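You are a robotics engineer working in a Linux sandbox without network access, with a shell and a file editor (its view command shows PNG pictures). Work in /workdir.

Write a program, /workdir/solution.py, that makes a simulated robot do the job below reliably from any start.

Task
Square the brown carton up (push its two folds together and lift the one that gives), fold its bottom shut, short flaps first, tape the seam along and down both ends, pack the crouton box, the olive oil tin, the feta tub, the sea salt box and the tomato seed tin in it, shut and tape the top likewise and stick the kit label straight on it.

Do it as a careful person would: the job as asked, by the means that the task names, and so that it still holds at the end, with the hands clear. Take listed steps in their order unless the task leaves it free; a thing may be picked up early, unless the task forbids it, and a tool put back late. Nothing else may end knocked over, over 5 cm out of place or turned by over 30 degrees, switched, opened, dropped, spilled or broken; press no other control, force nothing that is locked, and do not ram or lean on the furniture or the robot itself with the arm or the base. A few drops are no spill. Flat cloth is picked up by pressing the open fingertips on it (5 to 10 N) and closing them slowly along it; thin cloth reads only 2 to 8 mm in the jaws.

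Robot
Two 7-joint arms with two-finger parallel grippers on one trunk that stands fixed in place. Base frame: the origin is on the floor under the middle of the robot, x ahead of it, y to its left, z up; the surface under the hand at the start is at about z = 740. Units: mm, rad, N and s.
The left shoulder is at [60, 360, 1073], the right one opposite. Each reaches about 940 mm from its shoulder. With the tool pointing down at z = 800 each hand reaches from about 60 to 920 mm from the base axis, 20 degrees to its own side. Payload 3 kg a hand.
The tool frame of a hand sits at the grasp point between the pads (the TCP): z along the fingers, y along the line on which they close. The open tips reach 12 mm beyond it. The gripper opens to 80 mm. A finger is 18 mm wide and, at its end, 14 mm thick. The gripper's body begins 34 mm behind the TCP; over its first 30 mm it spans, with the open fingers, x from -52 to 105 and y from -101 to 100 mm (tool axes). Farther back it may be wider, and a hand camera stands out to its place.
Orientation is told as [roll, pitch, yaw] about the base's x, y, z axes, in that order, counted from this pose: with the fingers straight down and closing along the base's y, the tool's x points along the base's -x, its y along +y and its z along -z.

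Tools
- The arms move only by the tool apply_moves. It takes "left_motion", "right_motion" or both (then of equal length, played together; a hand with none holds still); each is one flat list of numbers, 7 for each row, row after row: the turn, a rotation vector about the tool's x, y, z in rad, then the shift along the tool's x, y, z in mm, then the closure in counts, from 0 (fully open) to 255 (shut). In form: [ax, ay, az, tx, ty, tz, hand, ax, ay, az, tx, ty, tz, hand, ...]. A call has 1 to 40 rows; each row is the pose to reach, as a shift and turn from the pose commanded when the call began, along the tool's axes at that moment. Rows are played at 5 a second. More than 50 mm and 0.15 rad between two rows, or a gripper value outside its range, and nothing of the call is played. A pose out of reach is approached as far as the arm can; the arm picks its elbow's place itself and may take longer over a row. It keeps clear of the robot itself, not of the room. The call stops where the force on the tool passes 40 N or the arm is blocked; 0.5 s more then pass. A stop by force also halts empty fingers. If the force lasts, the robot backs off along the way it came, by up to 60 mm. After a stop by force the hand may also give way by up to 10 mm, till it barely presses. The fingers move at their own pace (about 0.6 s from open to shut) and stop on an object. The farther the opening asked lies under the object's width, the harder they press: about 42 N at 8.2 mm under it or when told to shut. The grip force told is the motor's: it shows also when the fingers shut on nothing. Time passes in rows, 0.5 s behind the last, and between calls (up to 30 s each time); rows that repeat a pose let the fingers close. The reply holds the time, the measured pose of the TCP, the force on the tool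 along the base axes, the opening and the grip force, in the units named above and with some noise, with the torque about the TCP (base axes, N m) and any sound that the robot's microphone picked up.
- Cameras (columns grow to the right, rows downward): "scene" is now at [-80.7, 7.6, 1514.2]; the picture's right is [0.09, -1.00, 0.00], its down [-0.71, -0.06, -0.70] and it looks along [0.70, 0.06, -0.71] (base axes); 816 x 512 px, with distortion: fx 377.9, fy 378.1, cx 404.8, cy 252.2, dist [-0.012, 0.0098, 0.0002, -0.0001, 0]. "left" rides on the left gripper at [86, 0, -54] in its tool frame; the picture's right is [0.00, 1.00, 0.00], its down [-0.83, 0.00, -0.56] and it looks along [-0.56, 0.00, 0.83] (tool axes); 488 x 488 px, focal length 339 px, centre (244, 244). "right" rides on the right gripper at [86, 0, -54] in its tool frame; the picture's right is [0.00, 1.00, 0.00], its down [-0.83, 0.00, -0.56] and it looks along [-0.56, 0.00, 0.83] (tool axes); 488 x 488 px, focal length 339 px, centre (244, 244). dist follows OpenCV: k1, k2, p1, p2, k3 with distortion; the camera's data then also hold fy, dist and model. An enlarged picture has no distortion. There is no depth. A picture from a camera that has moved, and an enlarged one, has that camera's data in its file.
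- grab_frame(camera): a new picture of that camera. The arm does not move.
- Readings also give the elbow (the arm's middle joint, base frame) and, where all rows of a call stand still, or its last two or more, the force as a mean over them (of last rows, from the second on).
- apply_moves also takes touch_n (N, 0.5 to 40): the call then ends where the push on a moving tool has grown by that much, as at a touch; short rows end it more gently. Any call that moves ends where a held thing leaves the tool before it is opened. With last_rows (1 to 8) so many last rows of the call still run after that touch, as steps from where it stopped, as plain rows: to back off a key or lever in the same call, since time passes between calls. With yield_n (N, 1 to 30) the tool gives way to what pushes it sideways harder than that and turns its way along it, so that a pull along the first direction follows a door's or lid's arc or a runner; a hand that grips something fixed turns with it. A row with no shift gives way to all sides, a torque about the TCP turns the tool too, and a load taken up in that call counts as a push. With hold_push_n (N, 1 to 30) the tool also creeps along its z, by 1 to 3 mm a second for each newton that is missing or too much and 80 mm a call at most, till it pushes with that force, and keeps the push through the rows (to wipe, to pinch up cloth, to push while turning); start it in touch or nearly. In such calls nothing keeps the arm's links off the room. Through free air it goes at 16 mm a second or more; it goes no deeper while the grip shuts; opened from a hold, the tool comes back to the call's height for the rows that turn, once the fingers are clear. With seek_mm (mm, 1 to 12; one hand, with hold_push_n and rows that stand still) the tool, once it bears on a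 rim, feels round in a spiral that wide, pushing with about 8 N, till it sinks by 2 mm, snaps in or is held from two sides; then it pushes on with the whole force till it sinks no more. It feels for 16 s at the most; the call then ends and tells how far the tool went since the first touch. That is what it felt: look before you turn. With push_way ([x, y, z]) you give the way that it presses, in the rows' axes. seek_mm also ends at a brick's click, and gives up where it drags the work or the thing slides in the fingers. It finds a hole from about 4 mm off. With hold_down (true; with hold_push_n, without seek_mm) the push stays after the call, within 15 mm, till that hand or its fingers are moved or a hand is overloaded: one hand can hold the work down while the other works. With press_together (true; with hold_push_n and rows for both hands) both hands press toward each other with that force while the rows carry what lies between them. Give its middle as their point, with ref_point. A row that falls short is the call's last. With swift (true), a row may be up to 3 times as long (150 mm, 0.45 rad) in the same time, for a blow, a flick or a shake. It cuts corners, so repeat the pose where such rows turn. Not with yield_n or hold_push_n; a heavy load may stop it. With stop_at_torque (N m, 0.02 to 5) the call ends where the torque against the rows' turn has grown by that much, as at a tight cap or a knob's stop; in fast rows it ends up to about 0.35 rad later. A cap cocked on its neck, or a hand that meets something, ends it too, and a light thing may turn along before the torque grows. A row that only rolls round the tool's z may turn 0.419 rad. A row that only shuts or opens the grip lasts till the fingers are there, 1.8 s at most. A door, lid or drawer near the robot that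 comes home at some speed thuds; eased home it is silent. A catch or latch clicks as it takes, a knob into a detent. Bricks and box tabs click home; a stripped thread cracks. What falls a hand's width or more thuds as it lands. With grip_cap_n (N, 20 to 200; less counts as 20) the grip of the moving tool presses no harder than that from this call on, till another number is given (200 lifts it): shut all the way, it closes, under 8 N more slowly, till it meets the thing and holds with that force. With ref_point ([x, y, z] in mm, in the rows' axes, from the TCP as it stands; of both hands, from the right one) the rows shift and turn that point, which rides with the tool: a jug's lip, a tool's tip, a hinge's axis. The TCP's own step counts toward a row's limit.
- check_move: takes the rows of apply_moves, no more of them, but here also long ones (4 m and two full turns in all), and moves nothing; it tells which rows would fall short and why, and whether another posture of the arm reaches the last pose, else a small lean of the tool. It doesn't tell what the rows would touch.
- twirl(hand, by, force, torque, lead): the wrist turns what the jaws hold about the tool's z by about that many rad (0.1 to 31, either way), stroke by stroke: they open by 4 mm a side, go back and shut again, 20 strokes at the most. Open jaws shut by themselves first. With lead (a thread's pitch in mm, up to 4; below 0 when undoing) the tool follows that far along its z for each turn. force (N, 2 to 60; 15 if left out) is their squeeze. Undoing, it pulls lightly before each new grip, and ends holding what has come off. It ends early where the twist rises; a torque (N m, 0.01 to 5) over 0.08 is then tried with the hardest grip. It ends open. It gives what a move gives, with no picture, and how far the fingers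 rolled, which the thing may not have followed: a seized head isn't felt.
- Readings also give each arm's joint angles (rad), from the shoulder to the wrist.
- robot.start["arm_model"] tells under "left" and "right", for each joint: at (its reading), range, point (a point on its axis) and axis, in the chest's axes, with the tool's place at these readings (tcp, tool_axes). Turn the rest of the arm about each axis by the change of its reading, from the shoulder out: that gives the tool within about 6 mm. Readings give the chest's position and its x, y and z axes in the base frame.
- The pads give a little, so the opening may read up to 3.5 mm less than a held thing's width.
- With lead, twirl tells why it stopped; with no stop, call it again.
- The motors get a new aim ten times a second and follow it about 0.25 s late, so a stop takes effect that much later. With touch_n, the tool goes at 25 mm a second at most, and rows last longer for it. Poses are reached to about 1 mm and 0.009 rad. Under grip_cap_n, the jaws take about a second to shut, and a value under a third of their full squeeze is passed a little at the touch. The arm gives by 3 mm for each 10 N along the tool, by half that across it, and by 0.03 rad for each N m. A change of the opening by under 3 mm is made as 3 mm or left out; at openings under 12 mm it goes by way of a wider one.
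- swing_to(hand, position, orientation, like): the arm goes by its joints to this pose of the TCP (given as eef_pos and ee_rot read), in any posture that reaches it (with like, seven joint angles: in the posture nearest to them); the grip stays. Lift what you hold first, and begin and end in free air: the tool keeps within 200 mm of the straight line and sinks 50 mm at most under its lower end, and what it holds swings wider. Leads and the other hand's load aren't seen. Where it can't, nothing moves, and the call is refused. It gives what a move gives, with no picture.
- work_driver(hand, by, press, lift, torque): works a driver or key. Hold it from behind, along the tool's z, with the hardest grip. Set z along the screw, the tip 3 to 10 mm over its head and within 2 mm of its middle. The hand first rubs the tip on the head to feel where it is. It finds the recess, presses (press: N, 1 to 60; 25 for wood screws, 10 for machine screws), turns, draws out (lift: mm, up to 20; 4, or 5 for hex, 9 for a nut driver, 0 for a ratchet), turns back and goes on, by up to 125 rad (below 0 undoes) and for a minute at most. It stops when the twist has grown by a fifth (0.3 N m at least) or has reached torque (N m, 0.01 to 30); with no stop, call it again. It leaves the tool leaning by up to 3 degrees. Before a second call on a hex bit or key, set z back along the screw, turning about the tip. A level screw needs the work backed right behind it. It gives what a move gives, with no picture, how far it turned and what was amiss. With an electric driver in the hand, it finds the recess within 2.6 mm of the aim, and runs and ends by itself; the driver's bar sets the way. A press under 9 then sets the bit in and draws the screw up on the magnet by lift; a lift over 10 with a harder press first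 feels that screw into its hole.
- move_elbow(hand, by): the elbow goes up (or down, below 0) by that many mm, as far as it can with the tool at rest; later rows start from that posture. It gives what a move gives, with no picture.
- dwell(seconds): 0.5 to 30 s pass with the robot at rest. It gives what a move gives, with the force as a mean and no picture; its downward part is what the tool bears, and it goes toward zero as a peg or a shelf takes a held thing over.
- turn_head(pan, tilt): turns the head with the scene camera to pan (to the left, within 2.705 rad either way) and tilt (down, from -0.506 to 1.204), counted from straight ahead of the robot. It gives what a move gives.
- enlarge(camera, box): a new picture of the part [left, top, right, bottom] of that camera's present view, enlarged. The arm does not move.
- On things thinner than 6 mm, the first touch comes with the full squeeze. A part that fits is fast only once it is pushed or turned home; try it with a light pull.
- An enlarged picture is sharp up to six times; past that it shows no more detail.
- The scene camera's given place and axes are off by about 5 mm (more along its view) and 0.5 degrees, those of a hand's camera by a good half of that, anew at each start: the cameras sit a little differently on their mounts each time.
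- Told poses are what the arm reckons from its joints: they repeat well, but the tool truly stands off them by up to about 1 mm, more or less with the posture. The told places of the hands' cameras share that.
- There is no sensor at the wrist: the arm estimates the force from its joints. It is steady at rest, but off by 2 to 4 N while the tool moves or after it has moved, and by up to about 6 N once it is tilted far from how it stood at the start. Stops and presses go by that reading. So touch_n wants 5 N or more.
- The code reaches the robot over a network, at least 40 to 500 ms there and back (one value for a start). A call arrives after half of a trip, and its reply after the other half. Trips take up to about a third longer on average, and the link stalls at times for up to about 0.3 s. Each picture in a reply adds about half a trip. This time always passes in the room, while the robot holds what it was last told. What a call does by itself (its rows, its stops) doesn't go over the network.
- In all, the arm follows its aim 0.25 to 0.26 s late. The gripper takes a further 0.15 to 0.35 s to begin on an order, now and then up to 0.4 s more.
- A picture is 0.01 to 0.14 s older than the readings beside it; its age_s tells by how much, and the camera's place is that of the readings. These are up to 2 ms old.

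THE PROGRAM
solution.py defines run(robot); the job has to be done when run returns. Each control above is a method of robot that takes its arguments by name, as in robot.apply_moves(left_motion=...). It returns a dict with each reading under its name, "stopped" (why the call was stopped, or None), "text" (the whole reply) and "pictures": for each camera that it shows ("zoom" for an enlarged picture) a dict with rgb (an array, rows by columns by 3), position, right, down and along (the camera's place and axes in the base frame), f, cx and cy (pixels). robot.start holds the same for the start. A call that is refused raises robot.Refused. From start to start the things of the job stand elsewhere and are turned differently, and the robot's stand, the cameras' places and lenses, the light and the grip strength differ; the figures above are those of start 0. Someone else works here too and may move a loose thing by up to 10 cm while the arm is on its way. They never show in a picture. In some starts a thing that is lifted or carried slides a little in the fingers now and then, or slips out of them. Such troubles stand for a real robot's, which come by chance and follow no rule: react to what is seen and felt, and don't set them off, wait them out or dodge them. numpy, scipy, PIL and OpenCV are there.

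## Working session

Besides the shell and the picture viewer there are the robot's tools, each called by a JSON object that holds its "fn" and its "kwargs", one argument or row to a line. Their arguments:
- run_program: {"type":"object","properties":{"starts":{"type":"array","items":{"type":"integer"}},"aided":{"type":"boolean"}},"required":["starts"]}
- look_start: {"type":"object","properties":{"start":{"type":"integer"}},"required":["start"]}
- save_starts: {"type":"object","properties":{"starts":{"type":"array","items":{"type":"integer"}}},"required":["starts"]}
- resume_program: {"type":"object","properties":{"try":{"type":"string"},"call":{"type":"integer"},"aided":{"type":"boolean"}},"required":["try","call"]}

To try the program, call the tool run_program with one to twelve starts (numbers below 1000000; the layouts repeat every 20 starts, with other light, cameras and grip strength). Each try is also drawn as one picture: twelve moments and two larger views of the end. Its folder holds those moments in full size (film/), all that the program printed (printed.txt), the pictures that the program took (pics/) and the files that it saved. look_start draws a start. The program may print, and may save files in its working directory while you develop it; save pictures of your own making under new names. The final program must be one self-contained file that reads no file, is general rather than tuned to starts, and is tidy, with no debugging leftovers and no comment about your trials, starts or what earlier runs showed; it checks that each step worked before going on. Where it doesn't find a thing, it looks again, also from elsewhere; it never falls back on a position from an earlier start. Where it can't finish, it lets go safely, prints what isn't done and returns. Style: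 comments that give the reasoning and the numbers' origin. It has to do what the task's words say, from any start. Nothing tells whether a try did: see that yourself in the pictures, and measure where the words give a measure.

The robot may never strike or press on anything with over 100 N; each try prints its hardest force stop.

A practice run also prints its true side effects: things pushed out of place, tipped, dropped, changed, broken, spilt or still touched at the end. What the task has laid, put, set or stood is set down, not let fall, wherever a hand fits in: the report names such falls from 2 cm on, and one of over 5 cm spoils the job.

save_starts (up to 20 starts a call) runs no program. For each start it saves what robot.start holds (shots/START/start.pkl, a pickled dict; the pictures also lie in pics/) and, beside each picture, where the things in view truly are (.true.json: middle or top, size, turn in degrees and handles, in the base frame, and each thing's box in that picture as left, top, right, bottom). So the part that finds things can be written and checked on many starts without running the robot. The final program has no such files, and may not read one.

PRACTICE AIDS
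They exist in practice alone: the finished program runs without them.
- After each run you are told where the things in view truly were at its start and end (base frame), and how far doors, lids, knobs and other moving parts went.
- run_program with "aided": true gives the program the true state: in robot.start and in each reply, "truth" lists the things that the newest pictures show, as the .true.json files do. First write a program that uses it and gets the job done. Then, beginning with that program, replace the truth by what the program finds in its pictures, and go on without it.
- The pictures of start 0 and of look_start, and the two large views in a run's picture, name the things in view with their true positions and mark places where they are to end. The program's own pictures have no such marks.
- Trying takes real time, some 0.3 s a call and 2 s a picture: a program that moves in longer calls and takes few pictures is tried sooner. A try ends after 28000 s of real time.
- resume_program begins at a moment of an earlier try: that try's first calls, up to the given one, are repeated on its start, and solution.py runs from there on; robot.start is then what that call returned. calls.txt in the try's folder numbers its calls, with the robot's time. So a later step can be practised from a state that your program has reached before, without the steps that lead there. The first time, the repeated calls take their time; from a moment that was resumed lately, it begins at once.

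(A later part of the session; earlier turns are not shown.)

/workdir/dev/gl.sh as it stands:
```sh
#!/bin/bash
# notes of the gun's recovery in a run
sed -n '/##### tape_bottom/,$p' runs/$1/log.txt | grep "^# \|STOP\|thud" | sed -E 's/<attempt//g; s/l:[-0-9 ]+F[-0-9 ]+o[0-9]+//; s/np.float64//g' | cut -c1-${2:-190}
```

{"fn": "run_program", "kwargs": {
  "starts": [5,7,9,14],
  "aided": true
}}

```text
start 5: the program ran to its end; ended at 592 s after 255 calls; force stops 0; side effects: none; picture: runs/112_start5/film.png
truly, at the start (base frame, mm): brown carton middle [441.0, 158.0, 742.0], turned -83.0 degrees; crouton box middle [444.0, 377.0, 760.0], turned -10.0 degrees; brown carton inside top [396.0, 153.0, 828.0], turned -83.0 degrees; olive oil tin middle [410.0, 487.0, 756.0], turned -56.0 degrees; feta tub middle [586.0, 334.0, 758.0], turned 7.0 degrees; sea salt box middle [511.0, 492.0, 756.0], turned 11.0 degrees; tomato seed tin middle [452.0, -438.0, 751.0], turned -84.0 degrees; kit label middle [633.0, 450.0, 815.0], turned -90.0 degrees; brown carton back wall middle [460.0, -11.0, 752.0], turned to 178.0 degrees (shut 90.0, open 0.0); brown carton back top flap middle [553.0, 0.0, 752.0], turned to 0.0 degrees (shut 90.0, open 0.0); label feeder middle [659.0, 451.0, 777.0], turned -90.0 degrees; brown carton back bottom flap middle [367.0, -22.0, 752.0], turned to 0.0 degrees (shut 90.0, open 0.0); brown carton front top flap middle [534.0, 169.0, 742.0], turned to 0.0 degrees (shut 90.0, open 0.0); brown carton left wall middle [437.0, 193.0, 749.0], turned to 2.0 degrees (shut 90.0, open 0.0); brown carton left top flap middle [526.0, 203.0, 749.0], turned to 0.0 degrees (shut 90.0, open 0.0); brown carton front bottom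 flap middle [348.0, 147.0, 742.0], turned to 0.0 degrees (shut 90.0, open 0.0)
truly, at the end (base frame, mm): brown carton middle [833.0, -507.0, 876.0], turned -6.0 degrees; crouton box middle [444.0, 377.0, 760.0], turned -10.0 degrees; brown carton inside top [842.0, -421.0, 921.0], turned -6.0 degrees; olive oil tin middle [410.0, 487.0, 756.0], turned -56.0 degrees; feta tub middle [586.0, 334.0, 758.0], turned 7.0 degrees; sea salt box middle [511.0, 492.0, 756.0], turned 11.0 degrees; tomato seed tin middle [452.0, -438.0, 751.0], turned -84.0 degrees; kit label middle [633.0, 450.0, 815.0], turned -90.0 degrees; planter pot middle [519.0, -545.0, 769.0], turned -90.0 degrees; planter pot middle [519.0, -631.0, 769.0], turned -90.0 degrees; planter pot middle [519.0, -717.0, 769.0], turned -90.0 degrees; folded green t-shirt middle [516.0, 735.0, 771.0], turned -89.0 degrees; chive seedling middle [644.0, -558.0, 794.0], turned -90.0 degrees; basil seedling middle [644.0, -630.0, 791.0], turned -90.0 degrees; folded green t-shirt middle [519.0, 739.0, 750.0], turned -91.0 degrees; brown carton left wall middle [720.0, -409.0, 876.0], turned to 90.3 degrees (shut 90.0, open 0.0)
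truly, parts that move: brown carton back wall turns from 90 (shut) to 0 (open) degrees: 178 at the start, 45 to 178 on the way, 89.7 at the end; brown carton back top flap turns from 90 (shut) to 0 (open) degrees: 0 at the start, -0.9 to 2.4 on the way, 0.1 at the end; brown carton back bottom flap turns from 90 (shut) to 0 (open) degrees: 0 at the start, -0.6 to 90.3 on the way, 90.2 at the end; brown carton front top flap turns from 90 (shut) to 0 (open) degrees: 0 at the start, -2 to 0.3 on the way, -0.6 at the end; brown carton left wall turns from 90 (shut) to 0 (open) degrees: 2 at the start, 2 to 135 on the way, 90.3 at the end; brown carton left top flap turns from 90 (shut) to 0 (open) degrees: 0 at the start, 0 to 0 on the way, 0 at the end; brown carton front bottom flap turns from 90 (shut) to 0 (open) degrees: 0 at the start, -0.1 to 90.3 on the way, 90.2 at the end; brown carton left bottom flap turns from 90 (shut) to 0 (open) degrees: 0 at the start, -0.3 to 98.5 on the way, 90 at the end
FAILED in tape_bottom call 254 Unfinished('cannot find the carton') ['attempt:1886', 'tape:3129', 'tape:2725', 'look_at_carton:1994', 'see_carton:1985']
calls 255 refused 0 t 556.7 wall 639

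start 7: the program ran to its end; ended at 526 s after 285 calls; force stops 0; side effects: none; picture: runs/112_start7/film.png
truly, at the start (base frame, mm): brown carton middle [460.0, 118.0, 742.0], turned -65.0 degrees; crouton box middle [435.0, 322.0, 760.0], turned 87.0 degrees; brown carton inside top [420.0, 99.0, 828.0], turned -65.0 degrees; olive oil tin middle [555.0, 365.0, 756.0], turned 139.0 degrees; feta tub middle [640.0, 493.0, 758.0], turned -170.0 degrees; sea salt box middle [410.0, 568.0, 756.0], turned 32.0 degrees; tomato seed tin middle [560.0, -419.0, 751.0], turned 141.0 degrees; kit label middle [695.0, 339.0, 815.0], turned -71.0 degrees; brown carton back wall middle [532.0, -36.0, 752.0], turned to 178.0 degrees (shut 90.0, open 0.0); brown carton back top flap middle [617.0, 4.0, 752.0], turned to 0.0 degrees (shut 90.0, open 0.0); brown carton back bottom flap middle [448.0, -76.0, 752.0], turned to 0.0 degrees (shut 90.0, open 0.0); green tape gun middle [562.0, -214.0, 769.0], turned -11.0 degrees; brown carton front top flap middle [545.0, 158.0, 742.0], turned to 0.0 degrees (shut 90.0, open 0.0); brown carton left wall middle [445.0, 149.0, 749.0], turned to 2.0 degrees (shut 90.0, open 0.0); brown carton front bottom flap middle [375.0, 78.0, 742.0], turned to 0.0 degrees (shut 90.0, open 0.0); brown carton left top flap middle [526.0, 188.0, 749.0], turned to 0.0 degrees (shut 90.0, open 0.0)
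truly, at the end (base frame, mm): brown carton middle [789.0, -519.0, 876.0], turned -37.0 degrees; crouton box middle [446.0, 475.0, 760.0], turned 146.0 degrees; brown carton inside top [841.0, -449.0, 921.0], turned -37.0 degrees; olive oil tin middle [555.0, 365.0, 756.0], turned 139.0 degrees; feta tub middle [640.0, 493.0, 758.0], turned -170.0 degrees; sea salt box middle [410.0, 568.0, 756.0], turned 32.0 degrees; tomato seed tin middle [560.0, -419.0, 751.0], turned 141.0 degrees; kit label middle [695.0, 339.0, 815.0], turned -71.0 degrees; planter pot middle [519.0, -545.0, 769.0], turned -90.0 degrees; planter pot middle [519.0, -631.0, 769.0], turned -90.0 degrees; planter pot middle [519.0, -717.0, 769.0], turned -90.0 degrees; folded green t-shirt middle [516.0, 735.0, 771.0], turned -89.0 degrees; chive seedling middle [644.0, -558.0, 794.0], turned -90.0 degrees; basil seedling middle [644.0, -630.0, 791.0], turned -90.0 degrees; folded green t-shirt middle [519.0, 740.0, 750.0], turned -91.0 degrees; purple basil seedling middle [644.0, -702.0, 791.0], turned -90.0 degrees
truly, parts that move: brown carton back wall turns from 90 (shut) to 0 (open) degrees: 178 at the start, 45 to 178 on the way, 89.9 at the end; brown carton back top flap turns from 90 (shut) to 0 (open) degrees: 0 at the start, 0 to 2.4 on the way, 0.8 at the end; brown carton back bottom flap turns from 90 (shut) to 0 (open) degrees: 0 at the start, 0 to 90.3 on the way, 90.2 at the end; brown carton front top flap turns from 90 (shut) to 0 (open) degrees: 0 at the start, -1.1 to 0.7 on the way, 0.1 at the end; brown carton left wall turns from 90 (shut) to 0 (open) degrees: 2 at the start, 2 to 135 on the way, 90.1 at the end; brown carton front bottom flap turns from 90 (shut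) to 0 (open) degrees: 0 at the start, 0 to 90.3 on the way, 90.1 at the end; brown carton left top flap turns from 90 (shut) to 0 (open) degrees: 0 at the start, 0 to 1.5 on the way, 1.5 at the end; brown carton left bottom flap turns from 90 (shut) to 0 (open) degrees: 0 at the start, -0.1 to 100.2 on the way, 89.9 at the end
FAILED in tape_bottom call 284 Unfinished('cannot find the carton') ['attempt:1886', 'tape:3129', 'tape:2725', 'look_at_carton:1994', 'see_carton:1985']
calls 285 refused 0 t 494.3 wall 601

start 9: the program ran to its end; ended at 1298 s after 826 calls; force stops 0; side effects: none; picture: runs/112_start9/film.png
truly, at the start (base frame, mm): brown carton middle [529.0, 152.0, 742.0], turned -73.0 degrees; crouton box middle [418.0, 368.0, 760.0], turned -11.0 degrees; brown carton inside top [487.0, 139.0, 828.0], turned -73.0 degrees; olive oil tin middle [629.0, 536.0, 756.0], turned -41.0 degrees; feta tub middle [414.0, 465.0, 758.0], turned -56.0 degrees; sea salt box middle [588.0, 373.0, 756.0], turned 86.0 degrees; tomato seed tin middle [461.0, -409.0, 751.0], turned 2.0 degrees; kit label middle [720.0, 395.0, 815.0], turned -126.0 degrees; brown carton back bottom flap middle [489.0, -38.0, 752.0], turned to 0.0 degrees (shut 90.0, open 0.0); brown carton back wall middle [579.0, -11.0, 752.0], turned to 178.0 degrees (shut 90.0, open 0.0); green tape gun middle [537.0, -224.0, 769.0], turned 23.0 degrees; brown carton front bottom flap middle [439.0, 125.0, 742.0], turned to 0.0 degrees (shut 90.0, open 0.0); brown carton back top flap middle [668.0, 17.0, 752.0], turned to 0.0 degrees (shut 90.0, open 0.0); brown carton left bottom flap middle [433.0, 159.0, 749.0], turned to 0.0 degrees (shut 90.0, open 0.0);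 brown carton left wall middle [519.0, 185.0, 749.0], turned to 2.0 degrees (shut 90.0, open 0.0); brown carton left top flap middle [605.0, 212.0, 749.0], turned to 0.0 degrees (shut 90.0, open 0.0)
truly, at the end (base frame, mm): brown carton middle [648.0, 62.0, 792.0], turned -64.0 degrees; kit label middle [538.0, 0.0, 845.0], turned -154.0 degrees; planter pot middle [519.0, -545.0, 769.0], turned -90.0 degrees; planter pot middle [519.0, -631.0, 769.0], turned -90.0 degrees; planter pot middle [519.0, -717.0, 769.0], turned -90.0 degrees; folded green t-shirt middle [516.0, 735.0, 771.0], turned -89.0 degrees; chive seedling middle [644.0, -558.0, 794.0], turned -90.0 degrees; basil seedling middle [644.0, -630.0, 791.0], turned -90.0 degrees; folded green t-shirt middle [519.0, 739.0, 750.0], turned -91.0 degrees; purple basil seedling middle [644.0, -702.0, 791.0], turned -90.0 degrees
truly, parts that move: brown carton back bottom flap turns from 90 (shut) to 0 (open) degrees: 0 at the start, -0.5 to 90.3 on the way, 90 at the end; brown carton back wall turns from 90 (shut) to 0 (open) degrees: 178 at the start, 45 to 178 on the way, 90.1 at the end; brown carton front bottom flap turns from 90 (shut) to 0 (open) degrees: 0 at the start, -0.3 to 90.3 on the way, 90 at the end; brown carton back top flap turns from 90 (shut) to 0 (open) degrees: 0 at the start, 0 to 90.3 on the way, 90.1 at the end; brown carton left bottom flap turns from 90 (shut) to 0 (open) degrees: 0 at the start, -0.1 to 100.6 on the way, 89.7 at the end; brown carton left wall turns from 90 (shut) to 0 (open) degrees: 2 at the start, 2 to 135 on the way, 89.9 at the end; brown carton left top flap turns from 90 (shut) to 0 (open) degrees: 0 at the start, 0 to 100.3 on the way, 89.9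 at the end; brown carton front top flap turns from 90 (shut) to 0 (open) degrees: 0 at the start, -1.2 to 90.3 on the way, 90.1 at the end
ALL DONE
calls 820 refused 6 t 1298.2 wall 1195

start 14: the program ran to its end; ended at 503 s after 268 calls; force stops 0; side effects: none; picture: runs/112_start14/film.png
truly, at the start (base frame, mm): crouton box middle [441.0, 299.0, 760.0], turned -103.0 degrees; brown carton inside top [389.0, 59.0, 828.0], turned -88.0 degrees; olive oil tin middle [365.0, 485.0, 756.0], turned 16.0 degrees; feta tub middle [673.0, 104.0, 758.0], turned -51.0 degrees; sea salt box middle [501.0, 472.0, 756.0], turned 175.0 degrees; tomato seed tin middle [386.0, -515.0, 751.0], turned 0.0 degrees; kit label middle [580.0, 367.0, 815.0], turned -98.0 degrees; brown carton back top flap middle [535.0, -105.0, 752.0], turned to 0.0 degrees (shut 90.0, open 0.0); brown carton back wall middle [441.0, -109.0, 752.0], turned to 178.0 degrees (shut 90.0, open 0.0); green tape gun middle [493.0, -307.0, 769.0], turned -10.0 degrees; brown carton back bottom flap middle [347.0, -113.0, 752.0], turned to 0.0 degrees (shut 90.0, open 0.0); brown carton front top flap middle [528.0, 65.0, 742.0], turned to 0.0 degrees (shut 90.0, open 0.0); label feeder middle [606.0, 363.0, 777.0], turned -98.0 degrees; brown carton left top flap middle [522.0, 100.0, 749.0], turned to 0.0 degrees (shut 90.0, open 0.0); brown carton left wall middle [432.0, 96.0, 749.0], turned to 2.0 degrees (shut 90.0, open 0.0); brown carton front bottom flap middle [340.0, 57.0, 742.0], turned to 0.0 degrees (shut 90.0, open 0.0)
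truly, at the end (base frame, mm): brown carton middle [816.0, -587.0, 876.0], turned 0.0 degrees; crouton box middle [441.0, 299.0, 760.0], turned -103.0 degrees; brown carton inside top [816.0, -501.0, 921.0], turned 0.0 degrees; olive oil tin middle [365.0, 485.0, 756.0], turned 16.0 degrees; feta tub middle [673.0, 104.0, 758.0], turned -51.0 degrees; sea salt box middle [501.0, 472.0, 756.0], turned 175.0 degrees; tomato seed tin middle [386.0, -515.0, 751.0], turned 0.0 degrees; kit label middle [580.0, 367.0, 815.0], turned -98.0 degrees; planter pot middle [469.0, -595.0, 769.0], turned -90.0 degrees; folded green t-shirt middle [466.0, 685.0, 771.0], turned -89.0 degrees; planter pot middle [469.0, -681.0, 769.0], turned -90.0 degrees; chive seedling middle [594.0, -608.0, 794.0], turned -90.0 degrees; brown carton left wall middle [694.0, -500.0, 876.0], turned to 90.1 degrees (shut 90.0, open 0.0); folded green t-shirt middle [469.0, 690.0, 750.0], turned -91.0 degrees; basil seedling middle [594.0, -680.0, 791.0], turned -90.0 degrees; brown carton left bottom flap middle [738.0, -500.0, 923.0], turned to 89.9 degrees (shut 90.0, open 0.0)
truly, parts that move: brown carton back top flap turns from 90 (shut) to 0 (open) degrees: 0 at the start, -0.3 to 2.5 on the way, -0.3 at the end; brown carton back wall turns from 90 (shut) to 0 (open) degrees: 178 at the start, 45 to 178 on the way, 89.9 at the end; brown carton back bottom flap turns from 90 (shut) to 0 (open) degrees: 0 at the start, -0.6 to 90.3 on the way, 90.2 at the end; brown carton front top flap turns from 90 (shut) to 0 (open) degrees: 0 at the start, -1.7 to 0.8 on the way, -0.2 at the end; brown carton left top flap turns from 90 (shut) to 0 (open) degrees: 0 at the start, 0 to 6.3 on the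 way, 1.2 at the end; brown carton left wall turns from 90 (shut) to 0 (open) degrees: 2 at the start, 2 to 135 on the way, 90.1 at the end; brown carton front bottom flap turns from 90 (shut) to 0 (open) degrees: 0 at the start, -0.1 to 90.3 on the way, 90.1 at the end; brown carton right wall turns from 90 (shut) to 0 (open) degrees: 2 at the start, 2 to 135 on the way, 90 at the end
FAILED in tape_bottom call 267 Unfinished('cannot find the carton') ['attempt:1886', 'tape:3129', 'tape:2725', 'look_at_carton:1994', 'see_carton:1985']
calls 268 refused 0 t 471.4 wall 588
```

```bash
cd /workdir; for s in 5 7 14 9; do echo == $s; dev/gl.sh 112_start$s 170 | head -30; done
```

```text
== 5
# gun 630 -268 769 0 0 5 true [630.0, -267.0, 769.0] 5.0 0
# carton 552 42 13.1 -0.4 59 48 88 82 False q0.57 TRUE C 467 23 876 y-77 t90 bbf=47 btf=2 bw=90 fbf=51 ftf=-1 lbf=87 lw=90 rbf=88 rw=90
# gun grip -1.2 0.5 0.3 q0.57
# gun off 0.6 -0.0 0.1 | handle -0.7 0.0 0.0 True
# held -173.9 79.2 F 1 -1 -6 T 0.3 -0.1 0.4 | -3 0 23 0 False
# wall -129.0 -45.0 F 1 -7 -5 T -0.6 -0.2 0.5 | -3 -0 23 1 False
# corner -105.0 9.5 F 1 -1 -2 T 0.2 -0.4 0.2 | -3 -0 23 2 False
# top -105.0 7.8 F 0 -2 5 T 0.4 -0.3 0.2 | -3 -0 23 3 False
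# end 112.0 7.8 F 0 -2 3 T 0.4 -0.3 0.5 | -0 0 1 7 False
# held 112.0 24.0 F -1 -1 -5 T 0.2 -0.2 0.4 | -4 2 19 7 False
# #### drop
# wall 132.5 -14.0 F 1 0 -1 T 0.7 -0.5 0.3 | -4 0 18 1 True
# wall 129.5 -32.0 F -0 11 -1 T 1.3 -0.3 -0.1 | -4 -5 14 0 False
# wall 129.5 -47.0 F -1 13 0 T 1.4 -0.2 -0.0 | -4 -9 14 0 False
# wall 129.5 -52.0 F -1 13 -1 T 1.4 -0.2 -0.2 | -4 -9 14 0 False
# wall 129.5 -56.0 F -0 12 -1 T 1.4 -0.4 -0.2 | -4 -9 14 0 False
# -28 129.5 -56.0 F 1 11 -2 T 1.5 -0.1 -0.2 | -4 -9 14 0 False
# carton 552 67 -0.5 -1.5 43 54 96 86 False q0.17 TRUE C 833 -507 876 y-6 t90 bbf=90 bw=90 fbf=90 ftf=-1 lbf=90 lw=90 rbf=90 rw=90
# carton 105 14 602 189 -0.5 -0.7 51 42 82 80 False q0.22 TRUE C 833 -507 876 y-6 t90 bbf=90 bw=90 fbf=90 ftf=-1 lbf=90 lw=90 rbf=90 rw=90
# carton 315 42 803 181 -1.7 -2.2 39 48 85 79 False q0.42 TRUE C 833 -507 876 y-6 t90 bbf=90 bw=90 fbf=90 ftf=-1 lbf=90 lw=90 rbf=90 rw=90
# FAILED in tape_bottom call 254 Unfinished('cannot find the carton') ['attempt:1886', 'tape:3129', 'tape:2725', 'look_at_carton:1994', 'see_carton:1985']
== 7
# gun 562 -215 769 0 0 -11 true [562.0, -214.0, 769.0] -11.0 0
# carton 590 23 28.0 -0.8 49 47 87 90 False q0.58 TRUE C 513 -19 876 y-62 t90 bbf=47 btf=2 bw=90 fbf=51 lbf=87 lw=90 rbf=87 rw=90
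# gun grip -0.6 -0.8 -0.1 q0.65
# gun off -1.5 0.8 -0.5 | handle -2.8 0.4 -0.7 True
# held -175.2 78.9 F -0 3 -4 T -0.1 0.4 -0.1 | 0 0 18 0 False
# wall -129.0 -45.0 F 0 -2 -4 T -1.1 0.3 -0.0 | -0 0 18 1 False
# corner -105.0 9.5 F -1 4 -4 T -0.2 0.2 -0.2 | -0 -0 18 2 False
# top -105.0 6.8 F -1 4 3 T -0.0 0.3 -0.2 | -0 -0 18 3 False
# end 112.0 6.8 F -0 2 2 T 0.2 -0.0 -0.0 | 0 -1 -1 7 False
# held 112.0 24.0 F 0 4 -4 T 0.1 0.4 -0.2 | -1 3 17 7 False
# wall 131.0 -14.0 F -2 8 -2 T 0.4 0.6 -0.2 | -0 2 16 1 False
# wall 131.0 -32.0 F -2 8 -2 T 0.5 0.5 -0.1 | -0 2 16 1 False
# wall 131.0 -47.0 F -2 8 -3 T 0.3 0.5 -0.2 | -0 2 16 1 False
# #### drop
# wall 128.0 -52.0 F -2 12 -0 T 0.9 0.3 -0.5 | 0 -2 15 0 True
# wall 128.0 -56.0 F -1 16 0 T 1.1 0.5 -0.6 | 0 -7 14 0 False
# -28 128.0 -56.0 F -3 18 -2 T 1.6 0.8 -0.8 | 1 -10 13 0 False
# carton 591 -1 30.6 -1.9 48 50 72 87 False q0.14 TRUE C 789 -519 876 y-37 t90 bbf=90 btf=1 bw=90 fbf=90 lbf=90 ltf=2 lw=90 rbf=90 rw=90
# carton 105 14 615 181 -3.9 -1.4 45 47 87 81 False q0.23 TRUE C 789 -519 876 y-37 t90 bbf=90 btf=1 bw=90 fbf=90 lbf=90 ltf=2 lw=90 rbf=90 rw=90
# carton 315 42 533 -92 -3.9 -3.1 48 45 85 81 False q0.32 TRUE C 789 -519 876 y-37 t90 bbf=90 btf=1 bw=90 fbf=90 lbf=90 ltf=2 lw=90 rbf=90 rw=90
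# FAILED in tape_bottom call 284 Unfinished('cannot find the carton') ['attempt:1886', 'tape:3129', 'tape:2725', 'look_at_carton:1994', 'see_carton:1985']
== 14
# gun 494 -308 769 0 0 -10 true [493.0, -307.0, 769.0] -10.0 0
# carton 569 -16 26.7 -0.5 51 46 88 90 False q0.56 TRUE C 492 -55 876 y-63 t90 bbf=46 btf=2 bw=90 fbf=51 lbf=87 lw=90 rbf=88 rw=90
# gun grip 1.2 -1.1 -1.4 q0.65
# gun off 0.2 0.3 -0.9 | handle -1.1 -0.6 -2.2 True
# held -175.8 81.2 F -1 -2 -4 T 0.3 -0.1 0.1 | 2 0 20 0 False
# wall -129.0 -45.0 F -1 -8 -4 T -0.6 -0.2 0.3 | 2 -1 20 1 False
# corner -105.0 9.5 F 0 -2 -1 T 0.3 -0.2 0.1 | 2 -1 20 3 False
# top -105.0 7.1 F -2 -3 5 T 0.5 -0.3 0.1 | 2 -1 19 3 False
# end 112.0 7.1 F -0 -3 3 T 0.5 -0.3 0.2 | 1 0 -0 7 False
# held 112.0 24.0 F -2 -1 -5 T 0.3 -0.3 0.1 | -1 4 16 7 False
# wall 131.0 -14.0 F 0 2 -4 T 0.6 -0.2 0.1 | -0 3 16 1 False
# wall 129.5 -32.0 F -1 4 -4 T 0.7 -0.2 0.1 | 0 2 16 1 False
# wall 131.0 -47.0 F -1 1 -3 T 0.6 -0.0 0.1 | 0 2 16 1 False
# #### drop
# wall 128.0 -52.0 F -1 5 -1 T 0.9 -0.3 -0.1 | 0 0 16 0 True
# wall 128.0 -56.0 F -1 10 -1 T 1.3 -0.1 -0.3 | 1 -8 14 0 False
# -28 128.0 -56.0 F -1 13 0 T 1.8 -0.0 -0.3 | 0 -10 13 0 False
# carton 565 -10 11.8 0.9 55 46 85 79 False q0.17 TRUE C 816 -587 876 y0 t90 bbf=90 bw=90 fbf=90 lbf=90 ltf=1 lw=90 rbf=90 rw=90
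# carton 105 14 674 -36 53.5 0.6 54 46 81 80 False q0.21 TRUE C 816 -587 876 y0 t90 bbf=90 bw=90 fbf=90 lbf=90 ltf=1 lw=90 rbf=90 rw=90
# carton 315 42 759 -46 -5.3 -0.8 37 60 94 87 False q0.32 TRUE C 816 -587 876 y0 t90 bbf=90 bw=90 fbf=90 lbf=90 ltf=1 lw=90 rbf=90 rw=90
# FAILED in tape_bottom call 267 Unfinished('cannot find the carton') ['attempt:1886', 'tape:3129', 'tape:2725', 'look_at_carton:1994', 'see_carton:1985']
== 9
# gun 539 -225 769 0 0 23 true [537.0, -224.0, 769.0] 23.0 0
# carton 570 63 27.8 0.2 50 46 87 89 False q0.58 TRUE C 494 22 876 y-62 t90 bbf=46 btf=2 bw=90 fbf=51 lbf=87 lw=90 rbf=88 rw=90
# gun grip 1.5 1.5 0.5 q0.66
# gun off 0.5 0.2 1.6 | handle -0.8 -0.5 1.9 True
# held -174.5 81.2 F -0 -1 -4 T 0.1 0.3 0.3 | -0 -0 17 0 False
# wall -129.0 -45.0 F -0 -8 -4 T -0.7 0.2 0.3 | 0 -1 16 1 False
# corner -105.0 9.5 F -1 -2 -2 T 0.3 0.2 0.2 | 0 -1 16 3 False
# top -105.0 8.2 F -0 -3 1 T 0.3 0.2 0.2 | 0 -1 16 3 False
# end 112.0 8.2 F -0 -0 3 T 0.4 0.3 0.1 | 1 -2 -2 7 False
# #### drop
# held 112.0 24.0 F -0 -3 1 T 0.4 0.5 0.3 | -1 2 14 7 False
# wall 134.0 -14.0 F 1 3 -1 T 0.6 0.4 0.4 | -1 1 13 1 False
# wall 134.0 -32.0 F 1 2 0 T 0.8 0.4 0.5 | -1 1 14 1 False
# wall 135.5 -47.0 F 0 1 2 T 0.5 0.5 0.4 | -1 1 14 1 False
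# wall 132.5 -52.0 F 0 5 -0 T 0.8 0.2 0.3 | -1 -0 13 0 False
# wall 132.5 -56.0 F 1 5 -0 T 0.8 0.4 0.4 | -1 -1 13 0 False
# -40 132.5 -56.0 F -0 2 0 T 0.9 0.5 0.3 | -0 -1 13 0 True
# carton 570 62 28.3 -0.4 90 90 90 90 True q0.57 TRUE C 494 21 876 y-62 t90 bbf=90 btf=1 bw=90 fbf=90 lbf=90 lw=90 rbf=90 rw=90
# taped 1.00 1.00 1.00 0.62 0.61 0.45
# turn 850 [570 62 28] 0  [530 60 -10] 58  [570 20 25] 12 
# carton 571 62 28.0 0.0 90 90 90 90 True q0.51 TRUE C 494 21 876 y-62 t90 bbf=90 btf=1 bw=90 fbf=90 lbf=90 lw=90 rbf=90 rw=90
# wall grip ['-1 8 -0', '1 -5 -1']
# carton 530 60 -10.8 0.2 1 0 0 0 False q0.66 TRUE C 615 44 792 y-101 t90 bbf=90 btf=1 bw=90 fbf=90 lbf=90 lw=90 rbf=90 rw=90
# carton 570 19 25.0 -0.1 1 0 1 0 False q0.64 TRUE C 648 56 792 y-65 t90 bbf=90 btf=1 bw=90 fbf=90 lbf=90 lw=90 rbf=90 rw=90
# carton 572 19 25.0 -0.0 0 0 1 -0 False q0.59 TRUE C 648 56 792 y-65 t90 bbf=90 btf=1 bw=90 fbf=90 lbf=90 lw=90 rbf=90 rw=90
# lowered level 784.0 585.1 46.5 783.7 2 -1 -2 1.1 0.8 -0.6 1.8 0.5 0.8 0.7
# carton 571 19 25.1 -0.0 1 0 1 -0 False q0.63 TRUE C 648 56 792 y-65 t90 bbf=90 btf=1 bw=90 fbf=90 lbf=90 lw=90 rbf=90 rw=90
# packed crouton box 24 89 765 -0 40 true 24 89 767 0 0
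# carton 573 19 24.9 0.3 -0 1 1 -0 False q0.61 TRUE C 648 56 792 y-65 t90 bbf=90 btf=1 bw=90 fbf=90 lbf=90 lw=90 rbf=90 rw=90
# lowered level 784.0 601.6 10.9 783.7 -0 -0 -1 0.9 0.7 -0.3 1.9 0.6 0.5 0.6
```

```bash
cd /workdir; n=$(grep -n "#### drop" runs/112_start14/log.txt | head -1 | cut -d: -f1); sed -n "$((n-3)),$((n+50))p" runs/112_start14/log.txt | sed -E 's/<attempt//g; s/<tape//g' | cut -c1-210; ls runs/112_start14/film
```

```text
216 move<lay_tape t386.9 l:630 -33 940 F -1 2 16 o17 r:445 226 1002 F -0 -2 -5 o22
217 move<lay_tape t388.4 l:630 -33 940 F -0 2 16 o17 r:448 220 1002 F -1 -0 -5 o22
218 move<lay_tape t389.5 l:630 -33 940 F -0 2 16 o17 r:448 219 1003 F -2 1 -5 o22
# #### drop
219 _take<move<lay_tape t393.4 l:630 -33 940 F -1 1 16 o17 r:448 219 1002 F -1 1 -1 o36 heard: snap [tape at 459 156 917 y-89 t86]
220 move<lay_tape t394.5 l:629 -33 940 F -0 1 16 o17 r:448 218 1002 F -2 2 -1 o36
221 move<lay_tape t395.6 l:630 -34 940 F 0 0 16 o17 r:448 217 1003 F -3 4 -1 o36
# wall 128.0 -52.0 F -1 5 -1 T 0.9 -0.3 -0.1 | 0 0 16 0 True
222 move<lay_tape t397.6 l:630 -34 940 F -0 0 16 o17 r:445 227 998 F -1 0 -0 o34
223 move<lay_tape t399.1 l:630 -35 940 F 2 -3 14 o17 r:446 223 999 F -4 6 -0 o34 [brown at 494 -58 876 y-63 t90 d4]
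224 move<lay_tape t400.1 l:630 -35 940 F 2 -4 14 o17 r:446 222 999 F -4 7 -1 o34
225 move<lay_tape t401.2 l:630 -36 940 F 3 -5 14 o17 r:446 221 999 F -5 8 -1 o34 [tape at 457 153 916 y-88 t85 d4]
226 move<lay_tape t402.3 l:630 -36 940 F 4 -6 14 o17 r:446 220 999 F -5 8 -1 o34
# wall 128.0 -56.0 F -1 10 -1 T 1.3 -0.1 -0.3 | 1 -8 14 0 False
227 move<lay_tape t403.8 l:630 -37 940 F 4 -8 13 o17 r:456 199 1020 F -6 10 -1 o34 [brown at 495 -63 876 y-62 t90 d5] [tape at 459 146 927 y-101 t82 d13]
228 move<lay_tape t405.1 l:629 -37 940 F 5 -8 13 o17 r:460 191 1028 F -7 10 -2 o34 [tape at 459 144 931 y-108 t81 d4]
229 move<lay_tape t406.3 l:629 -37 940 F 4 -8 13 o17 r:465 181 1034 F -6 9 -1 o34 [tape at 461 141 934 y-119 t79 d5]
230 move<lay_tape t407.6 l:629 -37 940 F 4 -8 13 o17 r:471 171 1040 F -6 8 -2 o34 [tape at 463 138 937 y-135 t78 d5]
231 move<lay_tape t408.9 l:629 -37 940 F 4 -8 13 o17 r:475 161 1044 F -6 8 -1 o34 [tape at 464 134 940 y-152 t77 d5]
232 move<lay_tape t410.2 l:629 -37 940 F 5 -8 13 o17 r:480 151 1049 F -7 11 0 o34 [tape at 465 131 944 y-170 t76 d5]
# -28 128.0 -56.0 F -1 13 0 T 1.8 -0.0 -0.3 | 0 -10 13 0 False
233 move<lay_tape t412.2 l:630 -36 940 F 4 -7 14 o17 r:475 166 1047 F -1 -0 -4 o32 [tape at 466 136 943 y-143 t77 d5]
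234 move<ease<lay_tape t415.8 l:629 -36 940 F 2 -4 14 o17 r:445 227 1096 F -1 -2 -6 o29 [tape at 462 148 1020 y-84 t85 d78]
235 move<ease<lay_tape t417.8 l:628 -33 1042 F 0 -0 -0 o17 r:445 227 1096 F -1 -2 -6 o29
236 swing<travel<go<stand_by<lay_tape t420.3 l:595 342 1124 F -0 0 -0 o17 r:445 228 1096 F 0 -2 -4 o29
237 swing<travel<go<stand_by<lay_tape t422.1 l:380 539 1099 F 2 0 -1 o17 r:445 227 1096 F -0 -1 -4 o29
238 move<travel<go<stand_by<lay_tape t424.4 l:380 542 1100 F 1 -0 1 o80 r:445 228 1096 F 0 -1 -4 o29
239 move<ease<lay_tape t428.9 l:380 541 1100 F 1 0 1 o80 r:666 -216 1172 F 0 -1 -4 o22 [brown at 650 -333 876 y-57 t90 d311] [tape at 663 -225 1058 y168 t83 d425]
240 swing<travel<go<put_gun_back t430.9 l:380 542 1100 F 1 0 1 o80 r:605 -203 1102 F -3 -0 -3 o22 [brown at 742 -490 876 y-34 t90 d182] [tape at 651 -284 1036 y-70 t67 d64]
241 swing<travel<go<put_gun_back t432.9 l:379 541 1100 F 1 0 1 o80 r:543 -240 990 F -4 -3 -5 o26 [brown at 802 -576 877 y-5 t90 d105] [tape at 622 -324 983 y-56 t38 d72]
242 swing<travel<go<put_gun_back t434.9 l:379 542 1100 F 1 0 2 o80 r:457 -320 883 F -5 -2 -4 o27 [brown at 814 -586 876 y-1 t90 d16] [tape at 569 -348 891 y-23 t7 d109]
243 move<travel<go<put_gun_back t436.1 l:379 542 1100 F 1 0 2 o80 r:457 -320 882 F -8 -1 -5 o27
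244 move<put_gun_back t437.5 l:380 542 1100 F 1 0 1 o80 r:460 -319 814 F -6 -2 -3 o27 [tape at 569 -349 835 y-24 t15 d56]
245 move<put_gun_back t439.6 l:380 542 1100 F 0 -0 1 o80 r:461 -319 782 F -6 -1 -3 o27 [tape at 570 -348 805 y-24 t16 d30]
246 move<put_gun_back t441.1 l:380 542 1100 F 0 -0 1 o80 r:462 -319 775 F -6 -2 -4 o27 [tape at 572 -347 795 y-24 t14 d10]
247 move<jaws<let_go<put_gun_back t443.5 l:380 542 1100 F 0 -0 1 o80 r:461 -320 774 F -1 -0 -1 o42 [tape at 572 -348 769 y-24 t0 d26]
248 move<ease<put_gun_back t445.6 l:380 541 1100 F 0 -0 0 o80 r:435 -316 888 F -1 -2 -2 o42
249 swing<travel<go<look_at_carton t448.1 l:485 154 1088 F 1 -0 1 o80 r:435 -316 888 F -0 -1 -1 o42
250 move<travel<go<look_at_carton t449.9 l:485 152 1087 F 1 -0 0 o80 r:435 -316 888 F -0 -1 -1 o42
251 swing<travel<go<look_at_carton t451.9 l:485 152 1088 F 1 1 0 o80 r:623 -313 1003 F -1 -0 -1 o42
252 swing<travel<go<look_at_carton t453.8 l:484 152 1088 F 1 0 0 o80 r:655 -186 1087 F -0 -2 -1 o42
253 move<travel<go<look_at_carton t454.9 l:484 152 1088 F 1 0 0 o80 r:655 -187 1088 F 0 -2 -1 o80
254 hand<see_carton<look_at_carton 
255 hand<see_carton<look_at_carton 
256 scene<see_carton<look_at_carton 
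# carton 565 -10 11.8 0.9 55 46 85 79 False q0.17 TRUE C 816 -587 876 y0 t90 bbf=90 bw=90 fbf=90 lbf=90 ltf=1 lw=90 rbf=90 rw=90
257 scene<see_carton<look_at_carton 
# carton 105 14 674 -36 53.5 0.6 54 46 81 80 False q0.21 TRUE C 816 -587 876 y0 t90 bbf=90 bw=90 fbf=90 lbf=90 ltf=1 lw=90 rbf=90 rw=90
258 swing<travel<go<see_carton<look_at_carton t464.9 l:380 541 1100 F 1 -0 2 o80 r:655 -187 1088 F 0 -0 -2 o80
259 move<travel<go<see_carton<look_at_carton t465.9 l:380 540 1100 F 0 0 2 o80 r:655 -187 1088 F 0 -1 -2 o80
260 swing<travel<go<see_carton<look_at_carton t468.1 l:381 539 1100 F 1 0 1 o80 r:554 -412 1057 F 0 1 -2 o80
261 swing<travel<go<see_carton<look_at_carton t470.3 l:380 539 1100 F 0 -0 0 o80 r:380 -540 1100 F 0 -1 -0 o80
262 move<travel<go<see_carton<look_at_carton t471.4 l:380 539 1100 F 0 -0 0 o80 r:380 -540 1100 F 0 -2 -1 o80
263 scene<overview<see_carton<look_at_carton 
00_0s.png
01_23s.png
02_66s.png
03_91s.png
04_121s.png
05_151s.png
06_179s.png
07_223s.png
08_278s.png
09_352s.png
10_416s.png
11_503s.png
```

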